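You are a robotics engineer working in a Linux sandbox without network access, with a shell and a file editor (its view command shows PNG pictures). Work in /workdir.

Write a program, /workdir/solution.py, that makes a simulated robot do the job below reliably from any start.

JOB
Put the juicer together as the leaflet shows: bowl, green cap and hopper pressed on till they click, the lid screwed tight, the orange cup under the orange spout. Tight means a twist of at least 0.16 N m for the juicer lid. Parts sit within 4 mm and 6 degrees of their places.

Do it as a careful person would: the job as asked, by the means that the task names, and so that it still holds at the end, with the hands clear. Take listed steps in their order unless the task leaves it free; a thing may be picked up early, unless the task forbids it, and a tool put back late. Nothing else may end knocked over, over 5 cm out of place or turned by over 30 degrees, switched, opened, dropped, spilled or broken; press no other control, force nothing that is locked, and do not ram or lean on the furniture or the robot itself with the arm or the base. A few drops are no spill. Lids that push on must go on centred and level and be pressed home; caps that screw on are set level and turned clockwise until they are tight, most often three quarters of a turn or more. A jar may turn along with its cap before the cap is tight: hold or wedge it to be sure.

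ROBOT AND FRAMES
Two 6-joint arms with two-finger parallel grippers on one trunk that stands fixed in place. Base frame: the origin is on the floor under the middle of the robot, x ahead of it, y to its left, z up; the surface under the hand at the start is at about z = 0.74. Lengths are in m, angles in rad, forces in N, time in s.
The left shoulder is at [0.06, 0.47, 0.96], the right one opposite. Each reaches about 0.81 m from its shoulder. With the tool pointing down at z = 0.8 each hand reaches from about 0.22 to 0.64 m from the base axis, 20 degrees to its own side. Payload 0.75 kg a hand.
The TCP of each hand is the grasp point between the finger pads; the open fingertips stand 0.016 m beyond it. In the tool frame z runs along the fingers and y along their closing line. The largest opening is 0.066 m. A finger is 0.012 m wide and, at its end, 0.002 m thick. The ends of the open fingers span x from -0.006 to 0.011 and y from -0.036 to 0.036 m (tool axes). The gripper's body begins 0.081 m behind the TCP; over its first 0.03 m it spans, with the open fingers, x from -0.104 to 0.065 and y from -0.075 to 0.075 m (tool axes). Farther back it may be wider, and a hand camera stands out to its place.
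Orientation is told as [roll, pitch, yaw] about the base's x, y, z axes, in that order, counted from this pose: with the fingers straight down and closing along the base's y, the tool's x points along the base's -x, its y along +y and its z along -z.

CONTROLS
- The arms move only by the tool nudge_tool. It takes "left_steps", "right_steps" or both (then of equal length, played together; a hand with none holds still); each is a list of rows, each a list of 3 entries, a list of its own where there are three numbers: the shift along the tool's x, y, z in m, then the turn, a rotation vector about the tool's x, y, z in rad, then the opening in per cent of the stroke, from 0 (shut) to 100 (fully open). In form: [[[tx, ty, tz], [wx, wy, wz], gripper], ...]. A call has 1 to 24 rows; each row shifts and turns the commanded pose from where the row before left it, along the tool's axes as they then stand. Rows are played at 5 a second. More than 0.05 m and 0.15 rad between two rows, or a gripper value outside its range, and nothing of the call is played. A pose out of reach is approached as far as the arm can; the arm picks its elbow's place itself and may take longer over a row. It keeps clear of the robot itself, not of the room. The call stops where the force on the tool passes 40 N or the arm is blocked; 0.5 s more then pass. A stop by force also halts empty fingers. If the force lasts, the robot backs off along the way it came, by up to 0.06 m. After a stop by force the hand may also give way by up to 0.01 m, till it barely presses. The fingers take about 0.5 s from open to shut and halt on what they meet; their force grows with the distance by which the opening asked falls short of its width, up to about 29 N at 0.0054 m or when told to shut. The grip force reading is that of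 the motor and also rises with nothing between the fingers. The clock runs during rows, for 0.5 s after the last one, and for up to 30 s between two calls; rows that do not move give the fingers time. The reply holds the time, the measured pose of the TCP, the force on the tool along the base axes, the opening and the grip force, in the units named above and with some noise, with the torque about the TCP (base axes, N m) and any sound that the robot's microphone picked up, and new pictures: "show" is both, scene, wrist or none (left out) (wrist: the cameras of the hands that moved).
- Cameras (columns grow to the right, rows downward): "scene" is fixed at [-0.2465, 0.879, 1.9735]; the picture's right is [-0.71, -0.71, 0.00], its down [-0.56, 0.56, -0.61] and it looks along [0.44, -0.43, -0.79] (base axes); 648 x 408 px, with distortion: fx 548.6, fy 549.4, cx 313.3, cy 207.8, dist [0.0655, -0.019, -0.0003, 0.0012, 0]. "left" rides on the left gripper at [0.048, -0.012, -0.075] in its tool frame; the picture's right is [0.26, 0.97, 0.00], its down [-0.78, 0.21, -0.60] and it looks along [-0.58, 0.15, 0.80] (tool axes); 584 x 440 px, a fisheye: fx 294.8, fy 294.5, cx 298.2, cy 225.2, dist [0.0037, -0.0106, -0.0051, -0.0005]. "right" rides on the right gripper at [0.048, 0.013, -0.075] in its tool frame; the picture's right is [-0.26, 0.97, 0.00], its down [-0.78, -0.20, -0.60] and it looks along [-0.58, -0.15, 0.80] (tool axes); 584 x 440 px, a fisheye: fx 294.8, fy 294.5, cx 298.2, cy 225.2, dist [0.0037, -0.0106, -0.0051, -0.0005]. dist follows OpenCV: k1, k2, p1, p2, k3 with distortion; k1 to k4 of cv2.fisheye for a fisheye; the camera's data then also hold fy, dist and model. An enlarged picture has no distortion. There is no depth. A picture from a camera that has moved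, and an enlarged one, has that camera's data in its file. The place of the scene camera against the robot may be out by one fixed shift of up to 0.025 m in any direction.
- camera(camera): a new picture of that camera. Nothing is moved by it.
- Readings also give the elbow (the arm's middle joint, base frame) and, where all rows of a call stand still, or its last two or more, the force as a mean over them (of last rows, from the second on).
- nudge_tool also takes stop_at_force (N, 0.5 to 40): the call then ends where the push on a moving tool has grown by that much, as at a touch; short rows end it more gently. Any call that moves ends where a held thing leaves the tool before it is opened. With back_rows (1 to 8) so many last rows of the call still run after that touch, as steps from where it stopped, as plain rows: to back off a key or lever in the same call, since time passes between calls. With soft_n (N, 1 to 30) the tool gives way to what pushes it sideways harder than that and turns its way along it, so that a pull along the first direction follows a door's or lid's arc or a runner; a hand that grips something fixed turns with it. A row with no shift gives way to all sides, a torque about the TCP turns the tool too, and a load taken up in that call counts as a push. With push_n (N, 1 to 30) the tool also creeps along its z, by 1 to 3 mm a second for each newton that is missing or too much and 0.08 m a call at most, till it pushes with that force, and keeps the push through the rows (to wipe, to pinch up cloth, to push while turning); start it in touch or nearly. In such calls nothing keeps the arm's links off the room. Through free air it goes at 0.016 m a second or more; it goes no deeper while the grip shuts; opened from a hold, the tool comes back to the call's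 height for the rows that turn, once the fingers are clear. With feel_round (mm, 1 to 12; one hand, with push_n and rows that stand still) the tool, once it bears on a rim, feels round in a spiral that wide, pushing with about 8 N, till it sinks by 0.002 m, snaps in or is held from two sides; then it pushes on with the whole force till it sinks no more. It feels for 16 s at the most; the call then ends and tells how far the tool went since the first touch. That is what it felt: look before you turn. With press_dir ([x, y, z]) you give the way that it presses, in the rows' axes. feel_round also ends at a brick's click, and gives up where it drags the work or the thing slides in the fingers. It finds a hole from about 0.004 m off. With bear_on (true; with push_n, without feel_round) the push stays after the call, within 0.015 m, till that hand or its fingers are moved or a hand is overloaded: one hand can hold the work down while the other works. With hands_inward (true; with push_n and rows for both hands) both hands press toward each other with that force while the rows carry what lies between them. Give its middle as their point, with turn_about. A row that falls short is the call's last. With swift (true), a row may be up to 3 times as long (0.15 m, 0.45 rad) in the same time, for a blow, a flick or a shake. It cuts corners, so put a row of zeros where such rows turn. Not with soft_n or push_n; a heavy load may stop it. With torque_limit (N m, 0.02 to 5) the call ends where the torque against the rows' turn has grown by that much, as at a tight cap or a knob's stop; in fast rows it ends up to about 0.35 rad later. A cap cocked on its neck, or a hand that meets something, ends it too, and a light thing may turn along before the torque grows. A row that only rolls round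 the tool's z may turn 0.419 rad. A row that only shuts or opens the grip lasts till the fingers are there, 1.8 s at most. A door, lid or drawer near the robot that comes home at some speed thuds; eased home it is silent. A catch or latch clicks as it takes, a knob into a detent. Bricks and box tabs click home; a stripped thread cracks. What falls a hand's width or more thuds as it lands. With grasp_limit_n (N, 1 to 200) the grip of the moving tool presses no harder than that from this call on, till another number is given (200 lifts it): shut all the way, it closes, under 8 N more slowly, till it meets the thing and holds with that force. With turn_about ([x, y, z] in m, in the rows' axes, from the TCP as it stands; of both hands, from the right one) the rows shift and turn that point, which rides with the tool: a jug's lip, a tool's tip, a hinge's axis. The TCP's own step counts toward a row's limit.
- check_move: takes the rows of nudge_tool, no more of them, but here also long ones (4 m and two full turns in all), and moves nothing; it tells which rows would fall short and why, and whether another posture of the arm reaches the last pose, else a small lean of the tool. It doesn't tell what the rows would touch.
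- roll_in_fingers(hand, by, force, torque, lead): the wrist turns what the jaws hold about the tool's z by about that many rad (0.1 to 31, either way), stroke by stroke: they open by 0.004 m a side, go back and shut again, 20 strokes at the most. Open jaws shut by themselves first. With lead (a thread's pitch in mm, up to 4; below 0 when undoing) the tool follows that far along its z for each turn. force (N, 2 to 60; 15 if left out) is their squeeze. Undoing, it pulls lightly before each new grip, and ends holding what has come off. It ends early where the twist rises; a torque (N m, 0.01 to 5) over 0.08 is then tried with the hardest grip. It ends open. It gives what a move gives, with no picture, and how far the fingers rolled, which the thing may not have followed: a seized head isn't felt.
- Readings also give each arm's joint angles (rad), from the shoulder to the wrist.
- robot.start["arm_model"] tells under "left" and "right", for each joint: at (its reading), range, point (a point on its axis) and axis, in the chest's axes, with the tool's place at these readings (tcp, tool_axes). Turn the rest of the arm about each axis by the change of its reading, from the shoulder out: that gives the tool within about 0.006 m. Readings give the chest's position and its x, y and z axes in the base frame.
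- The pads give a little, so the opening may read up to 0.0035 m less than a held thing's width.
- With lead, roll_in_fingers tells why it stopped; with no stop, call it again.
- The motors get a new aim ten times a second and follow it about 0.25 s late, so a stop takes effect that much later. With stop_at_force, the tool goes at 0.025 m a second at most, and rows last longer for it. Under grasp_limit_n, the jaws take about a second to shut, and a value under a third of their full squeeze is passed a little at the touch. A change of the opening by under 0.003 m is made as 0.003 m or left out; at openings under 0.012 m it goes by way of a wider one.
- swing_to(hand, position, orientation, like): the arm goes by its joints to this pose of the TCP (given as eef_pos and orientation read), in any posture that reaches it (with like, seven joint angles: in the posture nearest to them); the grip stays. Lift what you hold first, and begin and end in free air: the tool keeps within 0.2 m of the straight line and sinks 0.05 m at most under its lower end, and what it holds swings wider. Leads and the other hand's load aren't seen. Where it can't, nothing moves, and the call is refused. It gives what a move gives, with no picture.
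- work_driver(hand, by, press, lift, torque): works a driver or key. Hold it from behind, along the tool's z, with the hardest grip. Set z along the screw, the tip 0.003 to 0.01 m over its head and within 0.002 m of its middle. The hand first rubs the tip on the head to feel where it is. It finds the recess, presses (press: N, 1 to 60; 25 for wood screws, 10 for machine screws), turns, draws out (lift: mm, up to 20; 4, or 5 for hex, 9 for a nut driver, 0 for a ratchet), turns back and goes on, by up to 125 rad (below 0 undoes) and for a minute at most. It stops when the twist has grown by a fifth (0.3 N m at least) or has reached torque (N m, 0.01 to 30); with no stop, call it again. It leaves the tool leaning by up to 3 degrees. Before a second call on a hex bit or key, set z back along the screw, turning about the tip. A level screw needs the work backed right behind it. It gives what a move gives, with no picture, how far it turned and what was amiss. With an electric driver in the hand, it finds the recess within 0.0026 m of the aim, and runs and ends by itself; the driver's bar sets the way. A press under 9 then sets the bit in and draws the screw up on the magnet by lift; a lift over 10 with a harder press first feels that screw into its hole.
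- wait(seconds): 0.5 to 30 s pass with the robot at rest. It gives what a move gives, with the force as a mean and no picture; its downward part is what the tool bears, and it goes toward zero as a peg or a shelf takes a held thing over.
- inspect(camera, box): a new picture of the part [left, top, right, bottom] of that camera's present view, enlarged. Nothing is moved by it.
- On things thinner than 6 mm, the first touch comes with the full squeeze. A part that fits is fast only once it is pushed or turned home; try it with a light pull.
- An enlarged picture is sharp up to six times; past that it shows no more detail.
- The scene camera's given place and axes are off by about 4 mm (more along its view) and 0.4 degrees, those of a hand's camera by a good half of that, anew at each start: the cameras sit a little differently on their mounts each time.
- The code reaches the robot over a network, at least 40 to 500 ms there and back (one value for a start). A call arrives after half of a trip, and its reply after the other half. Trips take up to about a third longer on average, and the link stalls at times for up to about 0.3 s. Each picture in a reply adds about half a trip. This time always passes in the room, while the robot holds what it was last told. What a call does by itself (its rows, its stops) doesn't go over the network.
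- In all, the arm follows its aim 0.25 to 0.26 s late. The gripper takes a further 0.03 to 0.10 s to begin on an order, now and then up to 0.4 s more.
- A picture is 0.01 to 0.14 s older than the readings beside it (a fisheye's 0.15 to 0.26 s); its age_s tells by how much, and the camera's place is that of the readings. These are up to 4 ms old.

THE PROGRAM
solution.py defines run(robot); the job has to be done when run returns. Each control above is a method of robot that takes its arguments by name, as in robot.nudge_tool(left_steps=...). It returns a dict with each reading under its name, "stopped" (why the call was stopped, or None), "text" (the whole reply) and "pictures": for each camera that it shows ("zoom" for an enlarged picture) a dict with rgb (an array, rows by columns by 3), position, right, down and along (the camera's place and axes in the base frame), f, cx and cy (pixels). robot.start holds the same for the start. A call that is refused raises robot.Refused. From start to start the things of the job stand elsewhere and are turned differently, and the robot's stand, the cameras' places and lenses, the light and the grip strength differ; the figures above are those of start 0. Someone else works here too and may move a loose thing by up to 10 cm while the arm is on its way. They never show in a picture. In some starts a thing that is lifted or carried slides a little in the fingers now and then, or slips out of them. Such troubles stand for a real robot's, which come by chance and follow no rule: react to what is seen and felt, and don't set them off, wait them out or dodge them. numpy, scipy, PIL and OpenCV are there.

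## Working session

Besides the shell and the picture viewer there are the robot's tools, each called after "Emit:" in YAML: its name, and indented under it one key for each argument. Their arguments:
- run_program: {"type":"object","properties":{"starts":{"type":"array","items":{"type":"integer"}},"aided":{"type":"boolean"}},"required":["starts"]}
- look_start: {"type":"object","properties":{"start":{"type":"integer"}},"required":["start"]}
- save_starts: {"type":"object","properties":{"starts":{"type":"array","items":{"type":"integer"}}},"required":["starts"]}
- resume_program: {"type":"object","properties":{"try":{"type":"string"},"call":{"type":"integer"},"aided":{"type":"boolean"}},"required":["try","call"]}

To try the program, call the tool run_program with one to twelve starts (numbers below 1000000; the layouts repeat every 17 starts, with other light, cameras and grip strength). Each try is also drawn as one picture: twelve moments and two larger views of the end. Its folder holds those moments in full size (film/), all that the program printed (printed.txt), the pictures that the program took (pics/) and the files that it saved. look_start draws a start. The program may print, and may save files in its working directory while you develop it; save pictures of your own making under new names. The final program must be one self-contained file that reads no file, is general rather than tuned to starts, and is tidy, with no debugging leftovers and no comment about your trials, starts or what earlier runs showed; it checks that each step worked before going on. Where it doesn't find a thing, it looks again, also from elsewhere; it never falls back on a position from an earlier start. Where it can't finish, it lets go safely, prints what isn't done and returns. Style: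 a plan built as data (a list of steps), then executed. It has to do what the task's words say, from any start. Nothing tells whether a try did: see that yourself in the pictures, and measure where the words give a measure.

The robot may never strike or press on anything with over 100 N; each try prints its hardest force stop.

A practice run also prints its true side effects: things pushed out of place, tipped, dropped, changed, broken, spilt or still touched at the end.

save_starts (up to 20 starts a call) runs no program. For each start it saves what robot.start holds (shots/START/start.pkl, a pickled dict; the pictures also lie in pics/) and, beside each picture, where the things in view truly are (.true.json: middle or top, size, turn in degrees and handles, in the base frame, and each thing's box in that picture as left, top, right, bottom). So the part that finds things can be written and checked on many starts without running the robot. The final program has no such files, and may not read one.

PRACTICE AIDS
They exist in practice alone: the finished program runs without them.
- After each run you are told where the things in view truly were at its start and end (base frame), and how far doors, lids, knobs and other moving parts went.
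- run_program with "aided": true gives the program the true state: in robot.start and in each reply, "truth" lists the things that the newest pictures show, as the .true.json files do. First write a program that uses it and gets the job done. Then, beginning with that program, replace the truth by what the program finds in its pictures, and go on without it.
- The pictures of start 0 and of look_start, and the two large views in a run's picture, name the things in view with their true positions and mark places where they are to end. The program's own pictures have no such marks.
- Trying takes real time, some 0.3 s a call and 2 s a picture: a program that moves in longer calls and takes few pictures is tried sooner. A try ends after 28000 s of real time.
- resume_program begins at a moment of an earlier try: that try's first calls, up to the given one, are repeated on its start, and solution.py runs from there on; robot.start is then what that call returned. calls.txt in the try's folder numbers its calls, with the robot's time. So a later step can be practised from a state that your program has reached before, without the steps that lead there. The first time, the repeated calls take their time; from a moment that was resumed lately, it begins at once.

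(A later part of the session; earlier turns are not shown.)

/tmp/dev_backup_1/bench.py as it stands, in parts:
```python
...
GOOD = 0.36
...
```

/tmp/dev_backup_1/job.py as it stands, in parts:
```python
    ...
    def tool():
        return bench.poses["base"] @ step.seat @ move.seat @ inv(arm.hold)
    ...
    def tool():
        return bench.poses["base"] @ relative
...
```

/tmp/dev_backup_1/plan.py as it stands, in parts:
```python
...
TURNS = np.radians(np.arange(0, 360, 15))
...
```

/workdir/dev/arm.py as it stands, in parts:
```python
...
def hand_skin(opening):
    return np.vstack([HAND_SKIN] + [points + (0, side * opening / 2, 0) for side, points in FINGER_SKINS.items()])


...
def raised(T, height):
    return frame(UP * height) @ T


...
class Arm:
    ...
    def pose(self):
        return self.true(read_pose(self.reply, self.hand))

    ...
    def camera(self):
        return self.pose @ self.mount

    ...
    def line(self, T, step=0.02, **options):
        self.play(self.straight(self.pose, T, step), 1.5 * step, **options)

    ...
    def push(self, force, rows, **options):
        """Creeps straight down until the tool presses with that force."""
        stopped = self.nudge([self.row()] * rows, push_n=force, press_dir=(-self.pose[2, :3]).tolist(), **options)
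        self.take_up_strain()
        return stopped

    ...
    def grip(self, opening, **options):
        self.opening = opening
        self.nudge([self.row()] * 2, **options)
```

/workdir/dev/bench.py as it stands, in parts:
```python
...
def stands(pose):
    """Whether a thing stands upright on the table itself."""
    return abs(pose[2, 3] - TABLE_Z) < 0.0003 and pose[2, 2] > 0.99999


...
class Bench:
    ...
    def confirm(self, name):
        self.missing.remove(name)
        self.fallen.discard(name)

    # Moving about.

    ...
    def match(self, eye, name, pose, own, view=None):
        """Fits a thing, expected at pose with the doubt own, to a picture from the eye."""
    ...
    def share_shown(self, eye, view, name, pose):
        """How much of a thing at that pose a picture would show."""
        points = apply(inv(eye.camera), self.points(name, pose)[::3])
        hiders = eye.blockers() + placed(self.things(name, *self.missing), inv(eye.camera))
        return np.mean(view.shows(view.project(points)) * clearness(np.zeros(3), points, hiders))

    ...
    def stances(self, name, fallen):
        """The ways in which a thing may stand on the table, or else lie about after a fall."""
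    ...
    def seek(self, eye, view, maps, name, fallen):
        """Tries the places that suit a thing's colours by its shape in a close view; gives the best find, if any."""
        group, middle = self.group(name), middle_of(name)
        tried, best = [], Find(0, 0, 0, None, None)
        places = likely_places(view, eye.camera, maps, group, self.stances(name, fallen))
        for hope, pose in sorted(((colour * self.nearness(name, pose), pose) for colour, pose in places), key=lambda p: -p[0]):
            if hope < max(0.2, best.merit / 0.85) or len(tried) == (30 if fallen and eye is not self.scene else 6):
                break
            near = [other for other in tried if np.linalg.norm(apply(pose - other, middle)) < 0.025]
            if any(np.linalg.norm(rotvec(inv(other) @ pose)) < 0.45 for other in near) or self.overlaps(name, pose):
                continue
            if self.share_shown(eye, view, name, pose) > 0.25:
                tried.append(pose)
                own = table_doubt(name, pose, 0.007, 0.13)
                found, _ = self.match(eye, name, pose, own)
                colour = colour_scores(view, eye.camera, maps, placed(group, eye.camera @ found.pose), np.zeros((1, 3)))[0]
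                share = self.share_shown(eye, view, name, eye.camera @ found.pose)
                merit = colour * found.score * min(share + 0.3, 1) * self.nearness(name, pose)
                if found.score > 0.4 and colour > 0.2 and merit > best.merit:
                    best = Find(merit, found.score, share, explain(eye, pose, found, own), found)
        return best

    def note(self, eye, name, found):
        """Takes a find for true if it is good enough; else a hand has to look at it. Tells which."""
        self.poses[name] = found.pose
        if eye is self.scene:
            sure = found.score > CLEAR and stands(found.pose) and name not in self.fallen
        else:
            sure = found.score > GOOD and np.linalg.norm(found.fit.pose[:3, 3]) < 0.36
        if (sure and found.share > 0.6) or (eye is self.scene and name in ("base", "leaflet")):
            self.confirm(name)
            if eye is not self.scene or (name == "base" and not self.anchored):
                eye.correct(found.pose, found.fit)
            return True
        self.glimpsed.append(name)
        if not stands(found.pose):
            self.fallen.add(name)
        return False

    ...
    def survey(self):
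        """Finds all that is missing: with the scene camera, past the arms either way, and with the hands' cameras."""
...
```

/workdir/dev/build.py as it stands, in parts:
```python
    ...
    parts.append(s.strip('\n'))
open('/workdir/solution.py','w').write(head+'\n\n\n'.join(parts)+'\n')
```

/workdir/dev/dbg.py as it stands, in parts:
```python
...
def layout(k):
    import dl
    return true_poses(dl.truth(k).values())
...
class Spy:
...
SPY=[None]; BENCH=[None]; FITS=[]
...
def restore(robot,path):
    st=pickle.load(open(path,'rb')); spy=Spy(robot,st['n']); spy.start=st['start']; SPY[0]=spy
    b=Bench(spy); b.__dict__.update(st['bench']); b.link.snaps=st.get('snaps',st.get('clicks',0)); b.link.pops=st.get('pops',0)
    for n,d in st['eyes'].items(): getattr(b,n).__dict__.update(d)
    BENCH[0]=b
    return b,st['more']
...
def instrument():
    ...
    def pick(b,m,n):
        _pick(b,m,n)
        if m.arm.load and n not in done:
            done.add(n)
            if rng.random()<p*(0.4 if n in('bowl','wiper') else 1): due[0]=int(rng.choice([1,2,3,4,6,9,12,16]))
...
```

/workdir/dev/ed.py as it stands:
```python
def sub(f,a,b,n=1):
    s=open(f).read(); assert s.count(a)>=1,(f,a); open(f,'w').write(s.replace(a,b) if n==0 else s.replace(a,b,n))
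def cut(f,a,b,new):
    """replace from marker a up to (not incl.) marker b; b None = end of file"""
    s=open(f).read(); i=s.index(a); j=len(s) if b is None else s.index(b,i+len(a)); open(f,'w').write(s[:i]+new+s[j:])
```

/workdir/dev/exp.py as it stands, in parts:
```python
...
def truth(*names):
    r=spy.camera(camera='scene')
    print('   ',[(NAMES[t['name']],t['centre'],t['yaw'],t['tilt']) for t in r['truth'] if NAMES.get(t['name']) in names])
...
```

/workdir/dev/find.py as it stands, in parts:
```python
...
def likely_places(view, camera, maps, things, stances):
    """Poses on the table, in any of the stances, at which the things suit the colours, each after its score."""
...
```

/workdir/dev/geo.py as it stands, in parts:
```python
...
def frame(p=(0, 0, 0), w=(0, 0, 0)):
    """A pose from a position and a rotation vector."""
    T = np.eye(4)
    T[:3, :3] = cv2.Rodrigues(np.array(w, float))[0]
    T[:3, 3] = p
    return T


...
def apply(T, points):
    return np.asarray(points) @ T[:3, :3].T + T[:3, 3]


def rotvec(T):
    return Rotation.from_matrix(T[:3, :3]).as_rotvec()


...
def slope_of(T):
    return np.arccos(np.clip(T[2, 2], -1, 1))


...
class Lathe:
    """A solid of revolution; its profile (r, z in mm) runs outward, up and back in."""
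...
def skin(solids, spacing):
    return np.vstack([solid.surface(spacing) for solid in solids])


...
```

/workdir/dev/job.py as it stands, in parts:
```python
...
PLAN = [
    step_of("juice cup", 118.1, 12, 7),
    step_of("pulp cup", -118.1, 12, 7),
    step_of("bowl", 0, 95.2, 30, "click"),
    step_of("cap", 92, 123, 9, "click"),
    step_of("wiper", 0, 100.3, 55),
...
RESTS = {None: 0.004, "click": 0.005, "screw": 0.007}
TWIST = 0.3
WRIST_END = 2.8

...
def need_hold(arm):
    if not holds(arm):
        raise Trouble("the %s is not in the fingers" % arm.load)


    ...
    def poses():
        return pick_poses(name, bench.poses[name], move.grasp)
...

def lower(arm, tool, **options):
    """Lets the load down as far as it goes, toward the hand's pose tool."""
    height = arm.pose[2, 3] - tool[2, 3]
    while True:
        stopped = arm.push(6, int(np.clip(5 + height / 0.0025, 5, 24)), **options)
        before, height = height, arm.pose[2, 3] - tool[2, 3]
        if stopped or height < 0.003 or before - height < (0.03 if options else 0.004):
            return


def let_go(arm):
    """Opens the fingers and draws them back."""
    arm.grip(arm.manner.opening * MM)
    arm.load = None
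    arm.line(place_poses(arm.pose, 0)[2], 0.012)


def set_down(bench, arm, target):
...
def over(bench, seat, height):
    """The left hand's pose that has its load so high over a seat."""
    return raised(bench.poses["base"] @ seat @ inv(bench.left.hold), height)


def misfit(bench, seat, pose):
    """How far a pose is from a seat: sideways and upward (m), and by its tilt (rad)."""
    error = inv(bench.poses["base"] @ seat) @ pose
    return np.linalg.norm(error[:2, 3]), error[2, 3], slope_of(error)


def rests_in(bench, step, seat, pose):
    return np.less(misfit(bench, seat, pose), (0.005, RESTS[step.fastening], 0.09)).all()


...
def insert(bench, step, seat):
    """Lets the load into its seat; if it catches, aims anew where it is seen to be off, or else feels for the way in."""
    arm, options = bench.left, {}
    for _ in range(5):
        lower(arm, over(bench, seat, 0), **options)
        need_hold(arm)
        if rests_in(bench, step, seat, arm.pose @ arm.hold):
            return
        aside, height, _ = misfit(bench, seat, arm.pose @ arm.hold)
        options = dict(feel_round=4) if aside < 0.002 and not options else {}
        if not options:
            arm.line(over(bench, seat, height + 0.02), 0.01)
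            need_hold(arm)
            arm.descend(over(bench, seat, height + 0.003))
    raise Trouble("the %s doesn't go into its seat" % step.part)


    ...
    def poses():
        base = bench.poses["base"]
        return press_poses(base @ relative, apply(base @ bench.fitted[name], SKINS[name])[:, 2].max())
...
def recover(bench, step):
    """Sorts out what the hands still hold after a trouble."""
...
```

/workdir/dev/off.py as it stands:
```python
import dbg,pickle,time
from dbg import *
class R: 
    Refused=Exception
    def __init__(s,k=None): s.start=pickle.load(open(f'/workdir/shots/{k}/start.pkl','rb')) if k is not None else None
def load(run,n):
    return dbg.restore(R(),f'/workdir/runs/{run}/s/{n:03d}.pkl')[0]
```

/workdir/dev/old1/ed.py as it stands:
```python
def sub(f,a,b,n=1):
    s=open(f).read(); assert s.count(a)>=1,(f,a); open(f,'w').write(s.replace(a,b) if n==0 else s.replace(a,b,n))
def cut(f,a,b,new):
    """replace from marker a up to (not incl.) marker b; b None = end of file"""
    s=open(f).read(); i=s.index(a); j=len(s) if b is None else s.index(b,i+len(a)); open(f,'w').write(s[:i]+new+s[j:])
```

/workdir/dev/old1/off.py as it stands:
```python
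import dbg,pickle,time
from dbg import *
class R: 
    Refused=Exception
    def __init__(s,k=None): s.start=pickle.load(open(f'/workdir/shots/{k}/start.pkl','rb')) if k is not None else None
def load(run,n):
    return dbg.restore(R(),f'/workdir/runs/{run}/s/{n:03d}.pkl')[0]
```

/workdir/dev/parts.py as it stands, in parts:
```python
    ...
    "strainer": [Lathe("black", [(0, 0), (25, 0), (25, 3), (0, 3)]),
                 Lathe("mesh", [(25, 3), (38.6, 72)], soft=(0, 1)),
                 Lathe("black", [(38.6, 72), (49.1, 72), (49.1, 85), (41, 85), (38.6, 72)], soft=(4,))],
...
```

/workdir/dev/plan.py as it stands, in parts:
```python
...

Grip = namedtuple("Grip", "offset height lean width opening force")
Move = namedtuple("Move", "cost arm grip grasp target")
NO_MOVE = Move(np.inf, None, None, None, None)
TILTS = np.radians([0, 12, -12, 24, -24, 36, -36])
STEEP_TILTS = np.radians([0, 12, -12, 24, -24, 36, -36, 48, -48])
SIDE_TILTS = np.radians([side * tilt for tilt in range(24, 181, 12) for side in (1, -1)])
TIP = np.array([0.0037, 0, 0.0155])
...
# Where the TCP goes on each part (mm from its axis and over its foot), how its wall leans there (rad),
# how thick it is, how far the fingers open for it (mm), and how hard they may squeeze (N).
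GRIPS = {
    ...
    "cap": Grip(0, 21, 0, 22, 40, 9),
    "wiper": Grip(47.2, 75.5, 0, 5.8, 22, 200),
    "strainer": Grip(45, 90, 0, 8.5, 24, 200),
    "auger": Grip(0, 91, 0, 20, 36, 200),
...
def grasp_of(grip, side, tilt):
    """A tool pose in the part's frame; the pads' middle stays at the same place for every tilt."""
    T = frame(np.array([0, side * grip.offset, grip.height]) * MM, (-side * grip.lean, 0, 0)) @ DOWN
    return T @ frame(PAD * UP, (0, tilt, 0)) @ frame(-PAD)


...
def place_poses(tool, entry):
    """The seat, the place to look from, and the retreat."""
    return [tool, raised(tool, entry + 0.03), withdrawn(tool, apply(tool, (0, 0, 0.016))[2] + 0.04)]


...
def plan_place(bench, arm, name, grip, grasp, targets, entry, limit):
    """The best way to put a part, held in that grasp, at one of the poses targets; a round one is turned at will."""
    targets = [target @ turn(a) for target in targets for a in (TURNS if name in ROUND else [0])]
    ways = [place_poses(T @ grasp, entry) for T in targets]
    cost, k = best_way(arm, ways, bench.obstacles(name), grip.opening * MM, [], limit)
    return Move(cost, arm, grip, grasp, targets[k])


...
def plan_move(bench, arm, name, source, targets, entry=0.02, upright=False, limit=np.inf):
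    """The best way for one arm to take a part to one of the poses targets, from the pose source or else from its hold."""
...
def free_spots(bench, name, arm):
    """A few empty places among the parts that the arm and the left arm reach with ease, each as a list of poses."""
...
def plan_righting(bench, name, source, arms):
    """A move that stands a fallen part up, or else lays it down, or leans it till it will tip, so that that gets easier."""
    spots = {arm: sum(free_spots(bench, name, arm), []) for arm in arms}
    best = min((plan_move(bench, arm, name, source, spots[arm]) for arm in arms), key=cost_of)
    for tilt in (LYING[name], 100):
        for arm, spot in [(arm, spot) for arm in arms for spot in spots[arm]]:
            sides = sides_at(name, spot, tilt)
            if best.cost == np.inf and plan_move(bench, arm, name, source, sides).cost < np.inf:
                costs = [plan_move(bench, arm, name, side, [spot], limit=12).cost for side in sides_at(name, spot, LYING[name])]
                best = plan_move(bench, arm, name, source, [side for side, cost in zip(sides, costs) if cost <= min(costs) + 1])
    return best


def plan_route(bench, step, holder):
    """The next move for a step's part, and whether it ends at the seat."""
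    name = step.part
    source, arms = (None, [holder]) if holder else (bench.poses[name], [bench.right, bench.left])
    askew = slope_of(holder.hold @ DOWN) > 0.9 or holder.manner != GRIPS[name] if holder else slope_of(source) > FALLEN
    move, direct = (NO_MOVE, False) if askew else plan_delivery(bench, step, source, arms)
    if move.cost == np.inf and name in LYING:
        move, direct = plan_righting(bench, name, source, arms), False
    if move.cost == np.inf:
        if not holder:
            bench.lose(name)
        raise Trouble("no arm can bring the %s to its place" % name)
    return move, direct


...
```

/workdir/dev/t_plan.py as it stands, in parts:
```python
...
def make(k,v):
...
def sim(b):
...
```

View /workdir/v/a.png

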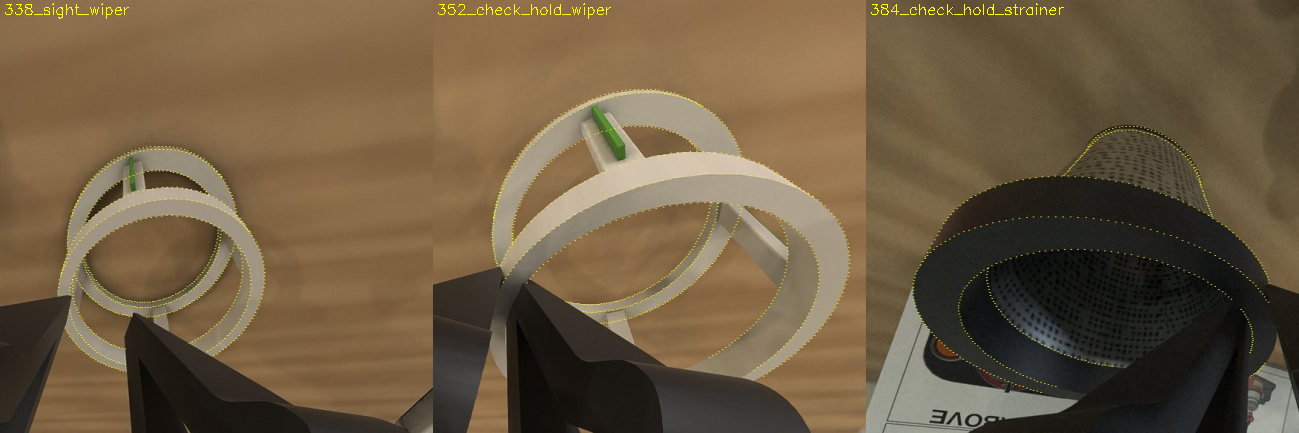

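```bash
cd /workdir; cat > solution.py <<'E'
import sys; sys.path.insert(0,'/workdir/dev')
import dbg
from dbg import *
def run(robot):
    instrument()
    b,more=restore(robot,'/workdir/runs/042_start43/s/336.pkl')
    def show(tag,arm,name):
        r=SPY[0].camera(camera=arm.hand); t=SPY[0].truth[name]
        e=inv(inv(M.grasp))@arm.hold
        print(tag,'w',arm.width,'true tilt',t['tilt'],'est tilt %.1f'%np.degrees(slope_of(arm.pose@arm.hold)),'pad on part',apply(inv(arm.hold),PAD)*1000, np.degrees(rotvec(M.grasp@arm.hold)))
    for name,grips in (('wiper',[Grip(47.2,67,0,5.8,20,200)]),('strainer',[Grip(44.5,86,0.1,9,26,200),Grip(45,80,0.186,10,26,200),Grip(45,80,0.1,10,28,200),Grip(45.5,76,0.186,10,28,200)])):
        for g in grips:
            GRIPS[name]=g
            arm=b.left if name=='wiper' else b.right
            M=plan_move(b,arm,name,b.poses[name],[b.poses[name]])
            print(name,g,M.cost,np.degrees(slope_of(M.grasp@DOWN)))
            try:
                J.pick(b,M,name); show('picked',arm,name)
                if name=='wiper':
                    h=arm.pose; arm.line(raised(h,0.1))
                    for n in (1,2,4,8,1):
                        z=arm.pose[2,3]; arm.push(6,n); print('creep',n,(z-arm.pose[2,3])*1000)
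                J.set_down(b,arm,M.target)
            except Trouble as e: print(e); J.recover(b,[s for s in PLAN if s.part==name][0]); b.missing and b.survey()
E
```

```text
(no output)
```

Emit:
resume_program:
  try: "042_start43"
  call: 336
  aided: true

```text
start 43: the program crashed; ended at 576 s after 26 calls; force stops 0; side effects: none; picture: runs/044_start43/film.png
truly, at the start (base frame, m): juicer base middle [0.482, 0.207, 0.802], turned -88.0 degrees; juice cup middle [0.429, -0.141, 0.779], turned -24.0 degrees; pulp cup middle [0.318, -0.237, 0.779], turned 12.0 degrees; wiper frame middle [0.655, 0.616, 0.775], turned -83.0 degrees; juicer strainer middle [0.597, -0.077, 0.782], turned 6.0 degrees; juicer auger middle [0.396, -0.028, 0.787], turned 140.0 degrees; food pusher middle [0.499, -0.044, 0.786], turned -80.0 degrees; juicer bowl middle [0.363, 0.567, 0.77], turned -86.0 degrees; drip stop cap middle [0.318, 0.058, 0.751], turned -9.0 degrees; juicer lid middle [0.547, 0.459, 0.792], turned -98.0 degrees; juicer hopper middle [0.636, -0.238, 0.758], turned -165.0 degrees
truly, at the end (base frame, m): juicer base middle [0.482, 0.207, 0.802], turned -88.0 degrees; juice cup middle [0.485, 0.087, 0.791], turned -30.0 degrees; pulp cup middle [0.478, 0.324, 0.791], turned 28.0 degrees; wiper frame middle [0.654, 0.616, 0.775], turned -83.0 degrees; juicer strainer middle [0.597, -0.077, 0.782], turned 6.0 degrees; juicer auger middle [0.447, -0.112, 0.787], turned 145.0 degrees; food pusher middle [0.499, -0.044, 0.786], turned -80.0 degrees; juicer bowl middle [0.494, 0.204, 0.865], turned -89.0 degrees; drip stop cap middle [0.484, 0.115, 0.874], turned 61.0 degrees; juicer lid middle [0.547, 0.459, 0.792],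 turned -98.0 degrees; juicer hopper middle [0.636, -0.238, 0.758], turned -165.0 degrees
wiper Grip(offset=47.2, height=67, lean=0, width=5.8, opening=20, force=200) 0.5679373892822333 11.999999999999988
picked w 0.0034 true tilt 1 est tilt 1.1 pad on part [-22.5 -41.3  57.8] [-0.1  0.3 -0.6]
creep 1 2.4000000000000687
creep 2 4.8000000000000265
creep 4 10.199999999999987
creep 8 17.599999999999948
creep 1 2.1999999999999797
Traceback (most recent call last):
  File "solution.py", line 16, in run
    print(name,g,M.cost,np.degrees(slope_of(M.grasp@DOWN)))
                                            ~~~~~~~^~~~~
ValueError: matmul: Input operand 0 does not have enough dimensions (has 0, gufunc core with signature (n?,k),(k,m?)->(n?,m?) requires 1)
```

```bash
cd /workdir/dev; cat > x4.py <<'E'
from off import *
b=load('042_start43',371)
name='strainer'
for g in [GRIPS[name],Grip(44.5,86,0.1,9,26,200),Grip(45,80,0.186,10,26,200),Grip(44,80,0.186,10,24,200),Grip(44.5,80,0.1,10,28,200),Grip(45.5,76,0.186,10,28,200)]:
    print(g,[round(gap(apply(grasp_of(g,1,t),hand_skin(g.opening*MM)),[(SHAPES[name],np.eye(4))])*1000,1) for t in TILTS])
    P=apply(inv(grasp_of(g,1,0)),skin(SHAPES[name],0.001)); P=P[(np.abs(P[:,0]-0.003)<0.005)&(P[:,2]<0.0152)&(np.abs(P[:,1])<0.03)]
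    print('   y range',P[:,1].min()*1000,P[:,1].max()*1000,'z from',P[:,2].min()*1000)
    GRIPS[name]=g
    for arm in b.arms: print('   ',plan_move(b,arm,name,b.poses[name],sum(free_spots(b,name,arm),[])).cost,end='')
    print()
E
OMP_NUM_THREADS=1 python x4.py
```

```text
Grip(offset=45, height=90, lean=0, width=8.5, opening=24, force=200) [np.float64(5.4), np.float64(5.5), np.float64(5.4), np.float64(5.7), np.float64(5.3), np.float64(5.8), np.float64(-7.8)]
   y range -6.076200408658992 4.099960124189214 z from 4.99999999999999
    inf    1.2353094573785426
Grip(offset=44.5, height=86, lean=0.1, width=9, opening=26, force=200) [np.float64(7.3), np.float64(-10.8), np.float64(-10.3), np.float64(-10.8), np.float64(-10.4), np.float64(-10.8), np.float64(-10.5)]
   y range -4.947069723478619 5.924370597759 z from 0.5864271466962528
    inf    inf
Grip(offset=45, height=80, lean=0.186, width=10, opening=26, force=200) [np.float64(-10.5), np.float64(-10.6), np.float64(-11.4), np.float64(-10.6), np.float64(-11.5), np.float64(-10.6), np.float64(-11.6)]
   y range -5.2919624575398085 5.415857998659998 z from -5.578134081086858
    inf    inf
Grip(offset=44, height=80, lean=0.186, width=10, opening=24, force=200) [np.float64(-10.5), np.float64(-10.5), np.float64(-11.4), np.float64(-10.6), np.float64(-11.5), np.float64(-12.4), np.float64(-11.6)]
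   y range -4.309210644880531 6.398609811319275 z from -5.763063458728443
    inf    inf
Grip(offset=44.5, height=80, lean=0.1, width=10, opening=28, force=200) [np.float64(-12.9), np.float64(-12.9), np.float64(-13.0), np.float64(-12.9), np.float64(-13.0), np.float64(-12.9), np.float64(-13.0)]
   y range -6.1115774753597485 5.325370097878035 z from -5.3835978449719155
    inf    inf
Grip(offset=45.5, height=76, lean=0.186, width=10, opening=28, force=200) [np.float64(-12.2), np.float64(-12.2), np.float64(-12.2), np.float64(-12.2), np.float64(-12.2), np.float64(-12.2), np.float64(-12.2)]
   y range -6.587032997329517 4.184764581764002 z from -9.416676642903173
    inf    inf
```

```bash
cd /workdir/dev; python - <<'E'
from ed import *
sub('parts.py','Lathe("mesh", [(25, 3), (38.6, 72)], soft=(0, 1))','Lathe("mesh", [(25, 3), (38.6, 72), (38, 72), (24.4, 3)], soft=(0, 1, 2, 3))')
E
OMP_NUM_THREADS=1 python x4.py | sed 's/np.float64//g'; cd ..; sed -i "s/(('wiper',\[Grip(47.2,67,0,5.8,20,200)\]),/(/; s/s\/336.pkl/s\/371.pkl/; s/Grip(45.5,76,0.186,10,28,200)\]))/Grip(45.5,76,0.186,10,28,200)]),)/; s/\[b.poses\[name\]\])/[frame((0.42,0.0,0.74))] if M0(b) else [frame((0.50,-0.16,0.74))])/" solution.py; python - <<'E'
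s=open('/workdir/solution.py').read()
s=s.replace("[frame((0.42,0.0,0.74))] if M0(b) else [frame((0.50,-0.16,0.74))]","sum(free_spots(b,name,arm),[])")
open('/workdir/solution.py','w').write(s)
E
grep -n "for name" solution.py
```

```text
Grip(offset=45, height=90, lean=0, width=8.5, opening=24, force=200) [(5.2), (5.4), (4.8), (5.3), (4.8), (5.3), (4.8)]
   y range -6.076200408658992 4.099960124189214 z from 4.99999999999999
    inf    1.2353094573785426
Grip(offset=44.5, height=86, lean=0.1, width=9, opening=26, force=200) [(7.2), (7.2), (7.2), (7.4), (7.2), (7.5), (7.3)]
   y range -5.542355590842454 5.924370597759 z from 0.5864271466962528
    inf    1.064922629831766
Grip(offset=45, height=80, lean=0.186, width=10, opening=26, force=200) [(6.9), (6.7), (7.1), (6.7), (7.2), (3.0), (3.9)]
   y range -5.853712504530113 5.415857998659998 z from -5.578134081086858
    inf    0.8857953104795275
Grip(offset=44, height=80, lean=0.186, width=10, opening=24, force=200) [(6.9), (6.7), (7.0), (6.6), (7.2), (2.8), (3.8)]
   y range -4.8709606918708355 6.398609811319275 z from -5.763063458728443
    inf    0.9378481112197778
Grip(offset=44.5, height=80, lean=0.1, width=10, opening=28, force=200) [(7.0), (7.0), (7.1), (7.0), (7.2), (1.8), (2.8)]
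   y range -6.643614335233611 5.325370097878035 z from -5.3835978449719155
    inf    1.0880205759068833
Grip(offset=45.5, height=76, lean=0.186, width=10, opening=28, force=200) [(6.6), (6.5), (6.8), (5.1), (5.8), (-0.8), (0.1)]
   y range -7.184979413302251 4.184764581764002 z from -9.416676642903173
    inf    0.8469371825731465
11:    for name,grips in (('strainer',[Grip(44.5,86,0.1,9,26,200),Grip(45,80,0.186,10,26,200),Grip(45,80,0.1,10,28,200),Grip(45.5,76,0.186,10,28,200)]),):
```

Emit:
resume_program:
  try: "042_start43"
  call: 371
  aided: true

```text
start 43: the program ran to its end; ended at 739 s after 87 calls; force stops 0; side effects: none; picture: runs/045_start43/film.png
truly, at the start (base frame, m): juicer base middle [0.482, 0.207, 0.802], turned -88.0 degrees; juice cup middle [0.429, -0.141, 0.779], turned -24.0 degrees; pulp cup middle [0.318, -0.237, 0.779], turned 12.0 degrees; wiper frame middle [0.655, 0.616, 0.775], turned -83.0 degrees; juicer strainer middle [0.597, -0.077, 0.782], turned 6.0 degrees; juicer auger middle [0.396, -0.028, 0.787], turned 140.0 degrees; food pusher middle [0.499, -0.044, 0.786], turned -80.0 degrees; juicer bowl middle [0.363, 0.567, 0.77], turned -86.0 degrees; drip stop cap middle [0.318, 0.058, 0.751], turned -9.0 degrees; juicer lid middle [0.547, 0.459, 0.792], turned -98.0 degrees; juicer hopper middle [0.636, -0.238, 0.758], turned -165.0 degrees
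truly, at the end (base frame, m): juicer base middle [0.482, 0.207, 0.802], turned -88.0 degrees; juice cup middle [0.485, 0.087, 0.791], turned -30.0 degrees; pulp cup middle [0.478, 0.324, 0.791], turned 28.0 degrees; wiper frame middle [0.481, 0.208, 0.875], turned -100.0 degrees; juicer strainer middle [0.341, -0.013, 0.782], turned 17.0 degrees; juicer auger middle [0.447, -0.112, 0.787], turned 145.0 degrees; food pusher middle [0.499, -0.044, 0.786], turned -80.0 degrees; juicer bowl middle [0.494, 0.204, 0.865], turned -89.0 degrees; drip stop cap middle [0.484, 0.115, 0.874], turned 61.0 degrees; juicer lid middle [0.547, 0.459, 0.792], turned -98.0 degrees; juicer hopper middle [0.636, -0.238, 0.758], turned -165.0 degrees
strainer Grip(offset=44.5, height=86, lean=0.1, width=9, opening=26, force=200) 1.064922629831766 24.63501545377297
picked w 0.0078 true tilt 4 est tilt 4.2 pad on part [-41.6  13.5  75.4] [ 1.7  3.2 -2.6]
strainer Grip(offset=45, height=80, lean=0.186, width=10, opening=26, force=200) 0.09510294974520665 10.657014989433318
picked w 0.0078 true tilt 3 est tilt 2.8 pad on part [  8.9 -41.   68.3] [-2.2 -0.5 -0.8]
strainer Grip(offset=45, height=80, lean=0.1, width=10, opening=28, force=200) 0.022794760987468028 5.729577951308201
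picked w 0.0078 true tilt 7 est tilt 7.0 pad on part [-30.7  29.1  69.1] [ 5.6  4.4 -1. ]
strainer Grip(offset=45.5, height=76, lean=0.186, width=10, opening=28, force=200) 0.07801974289965272 10.657014989433318
picked w 0.0081 true tilt 4 est tilt 4.4 pad on part [-35.4  20.   62.9] [ 1.9  3.6 -1.2]
```

```bash
cd /workdir/dev; python - <<'E'
from ed import *
sub('plan.py','Grip = namedtuple("Grip", "offset height lean width opening force")','Grip = namedtuple("Grip", "offset height lean width opening force short", defaults=[0])')
sub('plan.py','''# how thick it is, how far the fingers open for it (mm), and how hard they may squeeze (N).''','''# how thick it is, how far the fingers open for it (mm), how hard they may squeeze (N),
# and how far short of its seat they have to let it slide in by itself, for lack of room (mm).''')
sub('plan.py','Grip(47.2, 75.5, 0, 5.8, 22, 200)','Grip(47.2, 67, 0, 5.8, 20, 200, 9)')
sub('plan.py','Grip(45, 90, 0, 8.5, 24, 200)','Grip(44.5, 80, 0.21, 9, 25, 200, 9)')
sub('plan.py','ways = [place_poses(T @ grasp, entry) for T in targets]','ways = [place_poses(raised(T, grip.short * MM) @ grasp, entry) for T in targets]')
cut('job.py','def lower(arm','def let_go','''def lower(arm, tool, gently=False, **options):
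    """Lets the load down toward the hand's pose tool, and on till it rests unless that is to be done gently."""
    height = arm.pose[2, 3] - tool[2, 3]
    while True:
        stopped = arm.push(6, int(np.clip(height / CREEP + (0 if gently else 5), 1 if gently else 5, 24)), **options)
        before, height = height, arm.pose[2, 3] - tool[2, 3]
        if stopped or height < 0.003 or before - height < (0.03 if options else 0.004):
            return


'''.replace("Lets the load down toward the hand's pose tool, and on till it rests unless that is to be done gently.","Lets the load down toward the hand's pose tool and, if it is to touch, a little farther.").replace("gently=False","touch=True").replace("height / CREEP + (0 if gently else 5), 1 if gently else 5, 24","max(height, 0) / CREEP + 5 * touch, 1, 24"))
sub('job.py','TWIST = 0.3\n','CREEP = 0.00245\nTWIST = 0.3\n')
sub('job.py','''    arm, options = bench.left, {}
    for _ in range(5):
        lower(arm, over(bench, seat, 0), **options)
        need_hold(arm)
        if rests_in(bench, step, seat, arm.pose @ arm.hold):
            return
        aside, height, _ = misfit(bench, seat, arm.pose @ arm.hold)
''','''    arm, short, options = bench.left, bench.left.manner.short * MM, {}
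    for _ in range(5):
        lower(arm, over(bench, seat, short), not short, **options)
        need_hold(arm)
        aside, height, _ = misfit(bench, seat, arm.pose @ arm.hold)
        if rests_in(bench, step, raised(seat, short), arm.pose @ arm.hold):
            if short and height < short - 0.002:
                arm.line(raised(arm.pose, short - height))
            return
''')
E
cat > x5.py <<'E'
from off import *
b=load('042_start36',297)
P=b.poses['cap']; print(P.round(3), np.degrees(slope_of(P)), b.missing,b.fallen)
print({n:(p[:2,3]*1000).round() for n,p in b.poses.items()})
for arm in b.arms:
    print(arm.hand,plan_righting(b,'cap',P,[arm]).cost)
E
OMP_NUM_THREADS=1 python x5.py; grep -n -A14 "call 297" ../runs/042_start36/log.txt | cut -c1-200
```

```text
[[-1.   0.   0.   0.2]
 [-0.   1.  -0.   0.2]
 [-0.  -0.  -1.   0.8]
 [ 0.   0.   0.   1. ]] 178.92639545177835 ['cap'] set()
{'base': array([396.,  99.]), 'lid': array([470., 342.]), 'wiper': array([539., 501.]), 'strainer': array([ 364., -262.]), 'hopper': array([ 521., -231.]), 'auger': array([ 256., -430.]), 'pusher': array([243.,  25.]), 'leaflet': array([696., 147.]), 'cap': array([244., 166.])}
left inf
right inf
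272:== cap call 297 t=453.1
273-!! TROUBLE cap no arm can bring the cap to its place
274-  recover [297 t=453.1] cpu 0.0 
275:== cap call 297 t=453.1
276-   [300] seek cap 0.70 n=87 d=[-1.8 -2.2  0.4] [-0.  0. -0.]
277-  seek [300 t=496.9] cpu 0.4 cap False merit 0.38 score 0.70 share 1.00
278-  scan [300 t=496.9] cpu 0.5 missing [] cap [0, -1, 0] tilt 0/178
279-== cap call 300 t=496.9
280-  plan_route [300 t=496.9] cpu 1.1 left cost 1.90 direct True tilt 12 target [395.4   6.6 863. ] 0
281-   [302] sight cap 0.68 n=176 d=[1.2 0.6 2.8] [-0.7 -0.4 -1.3]
282-   [306] sight cap 0.72 n=189 d=[0.2 0.7 0.1] [ 0.1 -0.1 -0.2]
283-   [312] check_hold cap 0.76 n=172 d=[-2.1  3.8 -0.4] [-0.   0.1  0.2]
284-  pick [312 t=517.2] cpu 0.9 w 0.0214 f 9.3
285-== cap call 312 t=517.2
286-  plan_route [312 t=517.2] cpu 0.0 left cost 0.49 direct True tilt 12 target [395.4   6.6 863. ] 0
287-  vantage [312 t=517.2] cpu 0.0 0.31 shift [ 0. -0.]
288-   [314] check_hold cap 0.78 n=171 d=[ 0.1  0.  -0.1] [ 0.3 -0.4 -0. ]
289-   [315] sight base 0.71 n=1655 d=[ 0.9 -3.5 -3.4] [0.2 0.7 1.7]
```

```bash
cd /workdir/dev; python - <<'E'
from ed import *
sub('bench.py','''        self.missing.remove(name)
        self.fallen.discard(name)
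''','''        self.missing.remove(name)
        if stands(self.poses[name]):
            self.fallen.discard(name)
''')
sub('bench.py','''        places = likely_places(view, eye.camera, maps, group, self.stances(name, fallen))
''','''        places = likely_places(view, eye.camera, maps, group, self.stances(name, fallen))
        if name in self.poses and fallen != stands(self.poses[name]):
            places.append((0.6, self.poses[name]))
''')
sub('bench.py','''                share = self.share_shown(eye, view, name, eye.camera @ found.pose)
                merit =''','''                colour = max(colour, found.score - 0.52)
                share = self.share_shown(eye, view, name, eye.camera @ found.pose)
                merit =''')
sub('bench.py','sure = found.score > GOOD and np.linalg.norm(found.fit.pose[:3, 3]) < 0.36','sure = found.score > (GOOD if np.linalg.norm(found.fit.pose[:3, 3]) < 0.36 else 0.75)')
sub('plan.py','for tilt in (LYING[name], 100):','for tilt in (LYING[name], 100, TOPPLED[name]):')
E
OMP_NUM_THREADS=1 timeout 500 python x5.py; cat t_plan.py
```

```text
[[-1.   0.   0.   0.2]
 [-0.   1.  -0.   0.2]
 [-0.  -0.  -1.   0.8]
 [ 0.   0.   0.   1. ]] 178.92639545177835 ['cap'] set()
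{'base': array([396.,  99.]), 'lid': array([470., 342.]), 'wiper': array([539., 501.]), 'strainer': array([ 364., -262.]), 'hopper': array([ 521., -231.]), 'auger': array([ 256., -430.]), 'pusher': array([243.,  25.]), 'leaflet': array([696., 147.]), 'cap': array([244., 166.])}
left 1.335942839450973
right inf
from off import *
import plan,sys
def footprint(n,P): return apply(P,SKINS[n])[:,:2]
def make(k,v):
    rng=np.random.default_rng(k*100+v); L=layout(k)
    if 'leaflet' not in L:
        while True:
            P=frame((rng.uniform(.69,.78),L['base'][1,3]+rng.uniform(-.06,.12),.74),(0,0,np.radians(rng.uniform(-98,-84))))
            if all(cKDTree(footprint('leaflet',P)).query(footprint(n,Q))[0].min()>0.02 for n,Q in L.items()): break
        L['leaflet']=P
    what=''
    while v:
        n=rng.choice([m for m in L if m!='leaflet']+['base']*5); a=rng.uniform(0,7); d=rng.uniform(.03,.1)
        P=frame((d*np.cos(a),d*np.sin(a),0))@L[n]@turn(rng.uniform(-.15,.15))
        f=footprint(n,P)
        if f[:,0].min()>.205 and all(cKDTree(footprint(m,Q)).query(f)[0].min()>0.015 for m,Q in L.items() if m!=n):
            L[n]=P; what=f'{n}->{(P[:2,3]*1000).round()}'; break
    b=Bench(R(k)); b.poses=dict(L); b.missing=[]
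    b.area=ConvexHull([p[:2,3] for n,p in L.items() if n!='leaflet']).equations
    return b,what
def sim(b):
    out=[]
    for st in PLAN:
        s=''
        try:
            for _ in range(4):
                m,direct=plan_route(b,st,None); t=np.degrees(np.arctan2(-m.grasp[2,0],-m.grasp[2,2]))
                s+=m.arm.hand[0].upper()+(f'{t:.0f}' if abs(t)>1 else '')+(f'({m.cost:.1f})' if m.cost>2 else '')
                if direct: break
                b.poses[st.part]=m.target
            else: s+='LOOP'
            seat=inv(b.poses['base'])@m.target
        except Trouble: s+='FAIL'; seat=st.seat
        del b.poses[st.part]; b.fitted[st.part]=seat
        if st.part in PRESSES:
            try: plan_press(b,st.part)
            except Trouble: s+='NOPRESS'
        out.append(st.part[:2]+':'+s)
    return ' '.join(out)
if __name__=='__main__':
    for v in map(int,sys.argv[1].split(',')):
        for k in range(17):
            b,what=make(k,v); t=time.time(); print(k,v,what,sim(b),f'{time.time()-t:.0f}s',flush=True)
```

```bash
cd /workdir/dev; cp stub.txt ../solution.py; (OMP_NUM_THREADS=1 timeout 560 python t_plan.py 0 > /tmp/p0.txt &) ; OMP_NUM_THREADS=1 timeout 560 python t_plan.py 1 > /tmp/p1.txt; sleep 10; cat /tmp/p0.txt /tmp/p1.txt | sed -e 's/\b[a-z][a-z]:L //g'
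```

```text
0 0  ju:L12 pu:L12 ca:R(5.3)L12 wi:L-12 st:L24(2.9) au:L12 ho:R(4.2)L pu:RL12 10s
1 0  ju:L12 pu:RL ca:L-36(4.8) wi:L-12 au:L24 ho:R(4.2)L pu:L12 6s
2 0  ju:RL12 pu:RL ca:L12(2.2) st:R(3.0)L au:RL12 ho:R(5.3)L12(2.6) pu:L12 10s
3 0  ju:L24 pu:L-12 ho:R(4.1)L 5s
4 0  pu:L12 ca:R(4.8)L st:L-24(3.2) ho:R(4.4)L pu:L12 7s
5 0  pu:R12L12 wi:L-12 st:L12 au:L12 ho:R(4.4)L pu:R12L12 6s
6 0  ju:L12 pu:RL ca:R(5.0)L ho:R(5.1)L(2.2) pu:L24 10s
7 0  ju:L12 pu:RL ca:L12 st:L24(2.6) au:L24 ho:R(4.0)L pu:L12 8s
8 0  pu:L12 ca:L36(5.5) au:RL ho:L(2.1) pu:L12 3s
9 0  ju:RL12 pu:RL12 st:R12(3.4)L au:L12 ho:R(4.0)L pu:L36(2.2) 9s
10 0  ju:RL pu:RL ca:R(4.8)L st:R(3.2)L au:L24 ho:R(4.3)L pu:L12 11s
11 0  ju:L12 pu:RL ca:L24(3.1) wi:L-12 st:L-12(2.3) ho:R(4.2)L 7s
12 0  ju:RL pu:RL ca:L-36(5.0) au:R12(2.0)L ho:R(4.1)L pu:RL 8s
13 0  pu:L24 ho:R(4.6)L 5s
14 0  ju:RL pu:RL ho:R(4.1)L pu:L36(2.2) 5s
15 0  ju:R(2.1)L12 pu:R(2.2)L12 ca:R(6.5)L-12(3.2) st:R(3.2)L au:L12 ho:R(4.9)L(2.0) pu:RL12 15s
16 0  ju:L24 pu:RL st:R(3.1)L ho:R(4.5)L pu:L12 9s
0 1 base->[495. 149.] ju:L24 pu:L12 ca:R(6.0)L24(2.7) wi:L-12 st:L24(3.9) au:L12 ho:R(4.5)L pu:R(2.4)L24 13s
1 1 pusher->[400. 111.] ju:L12 pu:RL ca:L-36(4.6) wi:L-12 au:L24 ho:R(4.5)L-12 7s
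2 1 base->[402.  34.] ju:R(3.5)L24 pu:RL ca:L-24(2.7) st:R(3.1)L au:RL12 li:LLLLLOOP ho:RRRRLOOP pu:L24 25s
3 1 base->[376. 358.] ju:L24 ho:R(4.1)L 4s
4 1 cap->[ 501. -206.] pu:L12 ca:R(4.8)L st:L-24(3.2) ho:R(4.4)L pu:L12 7s
5 1 pusher->[372. -95.] pu:RL wi:L-12 st:L12 au:L12 ho:R(4.4)L pu:L24 5s
6 1 base->[466. 194.] ju:L12 pu:RL12 ca:R(5.0)L st:L-12 ho:R(4.2)L pu:L24 9s
7 1 pusher->[322. 115.] ju:L12 pu:RL ca:L12 st:L24(2.6) au:L24 ho:R(4.0)L pu:L12 7s
8 1 auger->[ 524. -199.] pu:L12 ca:L36(5.5) au:RL ho:L(2.1) pu:L12 3s
9 1 auger->[372. -62.] ju:R12L12 pu:R12L st:R12(3.4)L au:L12 ho:R(4.0)L pu:L36(2.2) 8s
10 1 wiper->[505. 762.] ju:RL pu:RL ca:R(4.8)L st:R(3.2)L au:L24 ho:R(4.3)L pu:L12 10s
11 1 wiper->[716. 792.] ju:L12 pu:RL ca:L24(3.1) wi:FAIL st:L-12(2.3) ho:R(4.2)L 8s
12 1 hopper->[ 548. -265.] ju:RL pu:RL ca:L-36(5.0) au:R12(2.0)L ho:R(4.1)L pu:RL 8s
13 1 pulp cup->[397. -42.] pu:L12 ho:R(4.5)L 5s
14 1 base->[391. 259.] ju:RL pu:RL ho:R(4.1)L pu:L36(2.2) 6s
15 1 base->[395. 137.] ju:R12L12 pu:R12(2.1)L12 ca:R(4.8)L st:R(3.1)L au:L12 ho:R(4.2)L pu:RL12 12s
16 1 strainer->[ 578. -126.] ju:L24 pu:RL st:R(3.0)L ho:R(4.5)L pu:L12 9s
```

```bash
cd /workdir/runs; for d in 0[23]* 04*; do [ -f $d/log.txt ] && grep -H "TRUTH" $d/log.txt | head -1; done | sed 's/log.txt: *TRUTH//' | python -c "
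import sys,re,numpy as np
for l in sys.stdin:
    m=re.match(r'(\S+) (.*?) \[(.*?)\] -> \[(.*?)\]',l); a=np.array(eval(m[3])); b=np.array(eval(m[4]))
    print(m[1][:-1],m[2],a[:2],'->',b[:2],round(np.linalg.norm(a-b)*1000),end=' | ')
"; cd ../dev; python - <<'E'
from off import *
print([ (k,(layout(k)['base'][:2,3]*1000).round().tolist()) for k in range(17)])
E
```

```text
031_start4 lid [0.525 0.544] -> [0.578 0.525] 56 | 031_start5 base [0.478 0.297] -> [0.551 0.252] 86 | 031_start6 strainer [0.514 0.022] -> [0.515 0.012] 10 | 031_start7 base [0.447 0.2  ] -> [0.452 0.17 ] 30 | 031_start8 strainer [0.306 0.198] -> [0.348 0.279] 91 | 034_start5 pulp cup [0.374 0.025] -> [0.364 0.044] 21 | 035_start10 strainer [ 0.582 -0.107] -> [ 0.534 -0.08 ] 55 | 035_start12 pulp cup [ 0.317 -0.189] -> [ 0.304 -0.248] 60 | 035_start9 base [0.482 0.207] -> [0.476 0.206] 6 | 036_start13 pulp cup [ 0.336 -0.112] -> [ 0.367 -0.201] 94 | 036_start14 hopper [ 0.543 -0.217] -> [ 0.565 -0.314] 99 | 036_start16 hopper [ 0.501 -0.253] -> [ 0.404 -0.235] 99 | 037_start15 juice cup [ 0.43  -0.098] -> [ 0.466 -0.135] 52 | 037_start16 juice cup [ 0.308 -0.126] -> [ 0.365 -0.141] 59 | 039_start31 auger [ 0.283 -0.048] -> [ 0.282 -0.045] 28 | 041_start44 strainer [ 0.293 -0.002] -> [0.309 0.001] 17 | 042_start34 cap [ 0.458 -0.198] -> [ 0.465 -0.207] 11 | 042_start35 lid [0.576 0.491] -> [0.584 0.493] 8 | 042_start43 auger [ 0.396 -0.028] -> [ 0.428 -0.08 ] 61 | [(0, [459.0, 206.0]), (1, [468.0, 276.0]), (2, [397.0, 100.0]), (3, [346.0, 349.0]), (4, [465.0, 301.0]), (5, [478.0, 297.0]), (6, [395.0, 204.0]), (7, [447.0, 200.0]), (8, [501.0, 302.0]), (9, [482.0, 207.0]), (10, [449.0, 167.0]), (11, [473.0, 311.0]), (12, [451.0, 240.0]), (13, [446.0, 296.0]), (14, [430.0, 301.0]), (15, [348.0, 106.0]),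 (16, [437.0, 203.0])]
```

```bash
cd /workdir/dev; python - <<'E'
from ed import *
sub('plan.py','''TILTS = np.radians([0, 12, -12, 24, -24, 36, -36])
STEEP_TILTS = np.radians([0, 12, -12, 24, -24, 36, -36, 48, -48])
''','''TILTS = np.radians([0, 12, -12, 24, -24, 36, -36, 48, -48])
''')
sub('plan.py','STEEP_TILTS','TILTS')
sub('plan.py','if move.cost == np.inf and name in LYING:','if move.cost == np.inf and (askew or holder) and name in LYING:')
E
cat > x6.py <<'E'
from t_plan import *
for k,v in ((11,1),(2,1),(15,0),(1,0)):
    b,what=make(k,v); t=time.time(); print(k,v,what,sim(b),f'{time.time()-t:.0f}s',flush=True)
E
OMP_NUM_THREADS=1 timeout 500 python x6.py; cat kin.py | sed -n 1,60p
```

```text
11 1 wiper->[716. 792.] ju:L12 pu:RL bo:L ca:L24(3.1) wi:FAIL st:L-12(2.3) au:L li:L ho:R(4.2)L pu:L 7s
2 1 base->[402.  34.] ju:R(3.5)L24 pu:RL bo:L ca:L-24(2.7) wi:L st:R(3.1)L au:RL12 li:FAIL ho:FAIL pu:L24 12s
15 0  ju:R(2.1)L12 pu:R(2.2)L12 bo:L ca:R(6.5)L-12(3.2) wi:L st:R(3.2)L au:L12 li:L ho:R(4.9)L(2.0) pu:RL12 16s
1 0  ju:L12 pu:RL bo:L ca:L-36(4.8) wi:L-12 st:L au:L24 li:L ho:R(4.2)L pu:L12 7s
from find import *


# ---------------------------------------------------------------- kinematics

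DOWN = frame(w=(0, np.pi, 0))


def read_pose(reply, hand):
    T = frame(reply[hand + "_eef_pos"])
    T[:3, :3] = Rotation.from_euler("xyz", reply[hand + "_orientation"]).as_matrix()
    return T @ DOWN


class Linkage:
    """Waist, shoulder, elbow and a three-axis wrist; angles are counted alike on both arms."""

    def __init__(self, start, hand):
        model = start["arm_model"][hand]
        point, at = np.array(model["point"]), model["at"]
        self.shoulder = start["chest position"] + point[1]
        self.upper = np.linalg.norm(point[3] - point[1])
        self.fore = np.linalg.norm(point[5] - point[3])
        self.hand = np.linalg.norm(model["tcp"] - point[5])
        self.crank = np.arccos((point[3, 2] - point[1, 2]) / self.upper) - at[1]
        self.limits = np.delete(model["range"], 2, 0)

    def links(self, q):
        """The poses of the upper arm, the forearm and the tool, each with its z along its length."""
        upper = frame(self.shoulder, (0, 0, q[0])) @ frame(w=(0, q[1] + self.crank, 0))
        fore = upper @ frame((0, 0, self.upper), (0, q[2] - self.crank, 0))
        wrist = fore @ frame((0, 0, self.fore), (0, 0, q[3])) @ frame(w=(0, q[4], 0))
        return upper, fore, wrist @ frame((0, 0, self.hand), (0, 0, q[5]))

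    def pose(self, q):
        return self.links(q)[2]

    def angles(self, T):
        """The joint angles for a tool pose; the arm is stretched toward one that is out of reach."""
        x, y, z = T[:3, 3] - self.hand * T[:3, 2] - self.shoulder
        span = np.clip(np.sqrt(x * x + y * y + z * z), 0.05, self.upper + self.fore - 1e-4)
        line = np.arctan2(np.hypot(x, y), z)
        up, fore = (np.arccos((a * a + span * span - b * b) / (2 * a * span))
                    for a, b in ((self.upper, self.fore), (self.fore, self.upper)))
        waist, shoulder = np.arctan2(y, x), line - up - self.crank
        R = (turn(waist) @ frame(w=(0, line + fore, 0)))[:3, :3].T @ T[:3, :3]
        return np.array([waist, shoulder, line + fore - shoulder, np.arctan2(R[1, 2], R[0, 2]),
                         np.arccos(np.clip(R[2, 2], -1, 1)), np.arctan2(R[2, 1], -R[2, 0])])

    def strain(self, q):
        """Near zero in an easy posture, infinite in one too close to the end of the arm's reach."""
        room = np.r_[np.minimum(q - self.limits[:, 0], self.limits[:, 1] - q).min() - 0.08,
                     q[2] - self.crank - 0.38, q[4] - 0.3]
        if room.min() <= 0:
            return np.inf
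        return (np.maximum(1 - room / 0.35, 0) ** 2).sum() + 0.03 * q[5] ** 2 + 0.1 * q[3] ** 2
```

```bash
cd /workdir/dev; cat > x6.py <<'E'
from t_plan import *
b,what=make(11,1); L=b.left.linkage; print(L.upper,L.fore,L.hand)
sh=L.shoulder
for name in ('wiper','strainer','lid','hopper','juice cup','cap','auger','pusher','bowl'):
    b.poses={name:None}; row=[]
    for d in np.arange(0.56,0.80,0.02):
        P=frame((sh[0]+d*np.cos(0.4),sh[1]+d*np.sin(0.4),0.74)); b.poses={name:P}
        m=plan_move(b,b.left,name,P,[frame((0.45,0.45,0.74),(0,0,a)) for a in (TURNS[:1] if name in ROUND else TURNS)])
        if m.cost==np.inf: break
        row.append(f'{d:.2f}:{np.degrees(np.arctan2(-m.grasp[2,0],-m.grasp[2,2])):.0f}')
    print(name,row[-3:])
for n in SHAPES:
    if n!='leaflet': print(n,[int(1000*min(np.linalg.norm(layout(k)[n][:2,3]-(0.06,s*0.47)) for s in (1,-1))) for k in range(17)])
E
OMP_NUM_THREADS=1 timeout 500 python x6.py
```

```text
0.30582100974262705 0.2999648312719343 0.19971747544969617
wiper ['0.68:-24', '0.70:-36', '0.72:-36']
strainer ['0.68:24', '0.70:-24', '0.72:-36']
lid ['0.70:36', '0.72:-48', '0.74:-48']
hopper ['0.70:0', '0.72:0', '0.74:0']
juice cup ['0.68:36', '0.70:36', '0.72:-48']
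cap ['0.66:-24', '0.68:-36', '0.70:-36']
auger ['0.70:36', '0.72:-48', '0.74:-48']
pusher ['0.70:36', '0.72:-48', '0.74:-48']
bowl ['0.70:-36', '0.72:-36', '0.74:48']
base [478, 451, 500, 310, 438, 452, 427, 471, 471, 497, 493, 442, 453, 423, 406, 464, 461]
bowl [329, 368, 218, 263, 295, 449, 266, 213, 287, 306, 233, 369, 285, 306, 248, 208, 207]
lid [538, 516, 430, 443, 470, 577, 510, 434, 505, 487, 425, 516, 478, 451, 572, 449, 395]
wiper [642, 627, 484, 474, 509, 623, 611, 610, 531, 612, 500, 643, 574, 581, 450, 478, 484]
strainer [675, 653, 371, 515, 702, 661, 637, 536, 366, 665, 654, 675, 648, 657, 558, 639, 640]
hopper [581, 650, 521, 630, 681, 689, 548, 422, 679, 620, 509, 636, 599, 574, 545, 467, 491]
juice cup [512, 541, 260, 487, 261, 393, 437, 492, 449, 494, 548, 531, 465, 486, 391, 524, 424]
auger [598, 437, 200, 369, 514, 595, 492, 627, 522, 555, 422, 531, 612, 332, 476, 496, 419]
cap [482, 553, 361, 475, 479, 285, 546, 571, 692, 486, 425, 419, 542, 284, 425, 420, 330]
pusher [394, 585, 480, 419, 574, 497, 477, 413, 543, 611, 394, 478, 398, 557, 625, 441, 477]
pulp cup [470, 424, 322, 458, 466, 461, 341, 384, 436, 347, 294, 502, 380, 452, 395, 292, 295]
```

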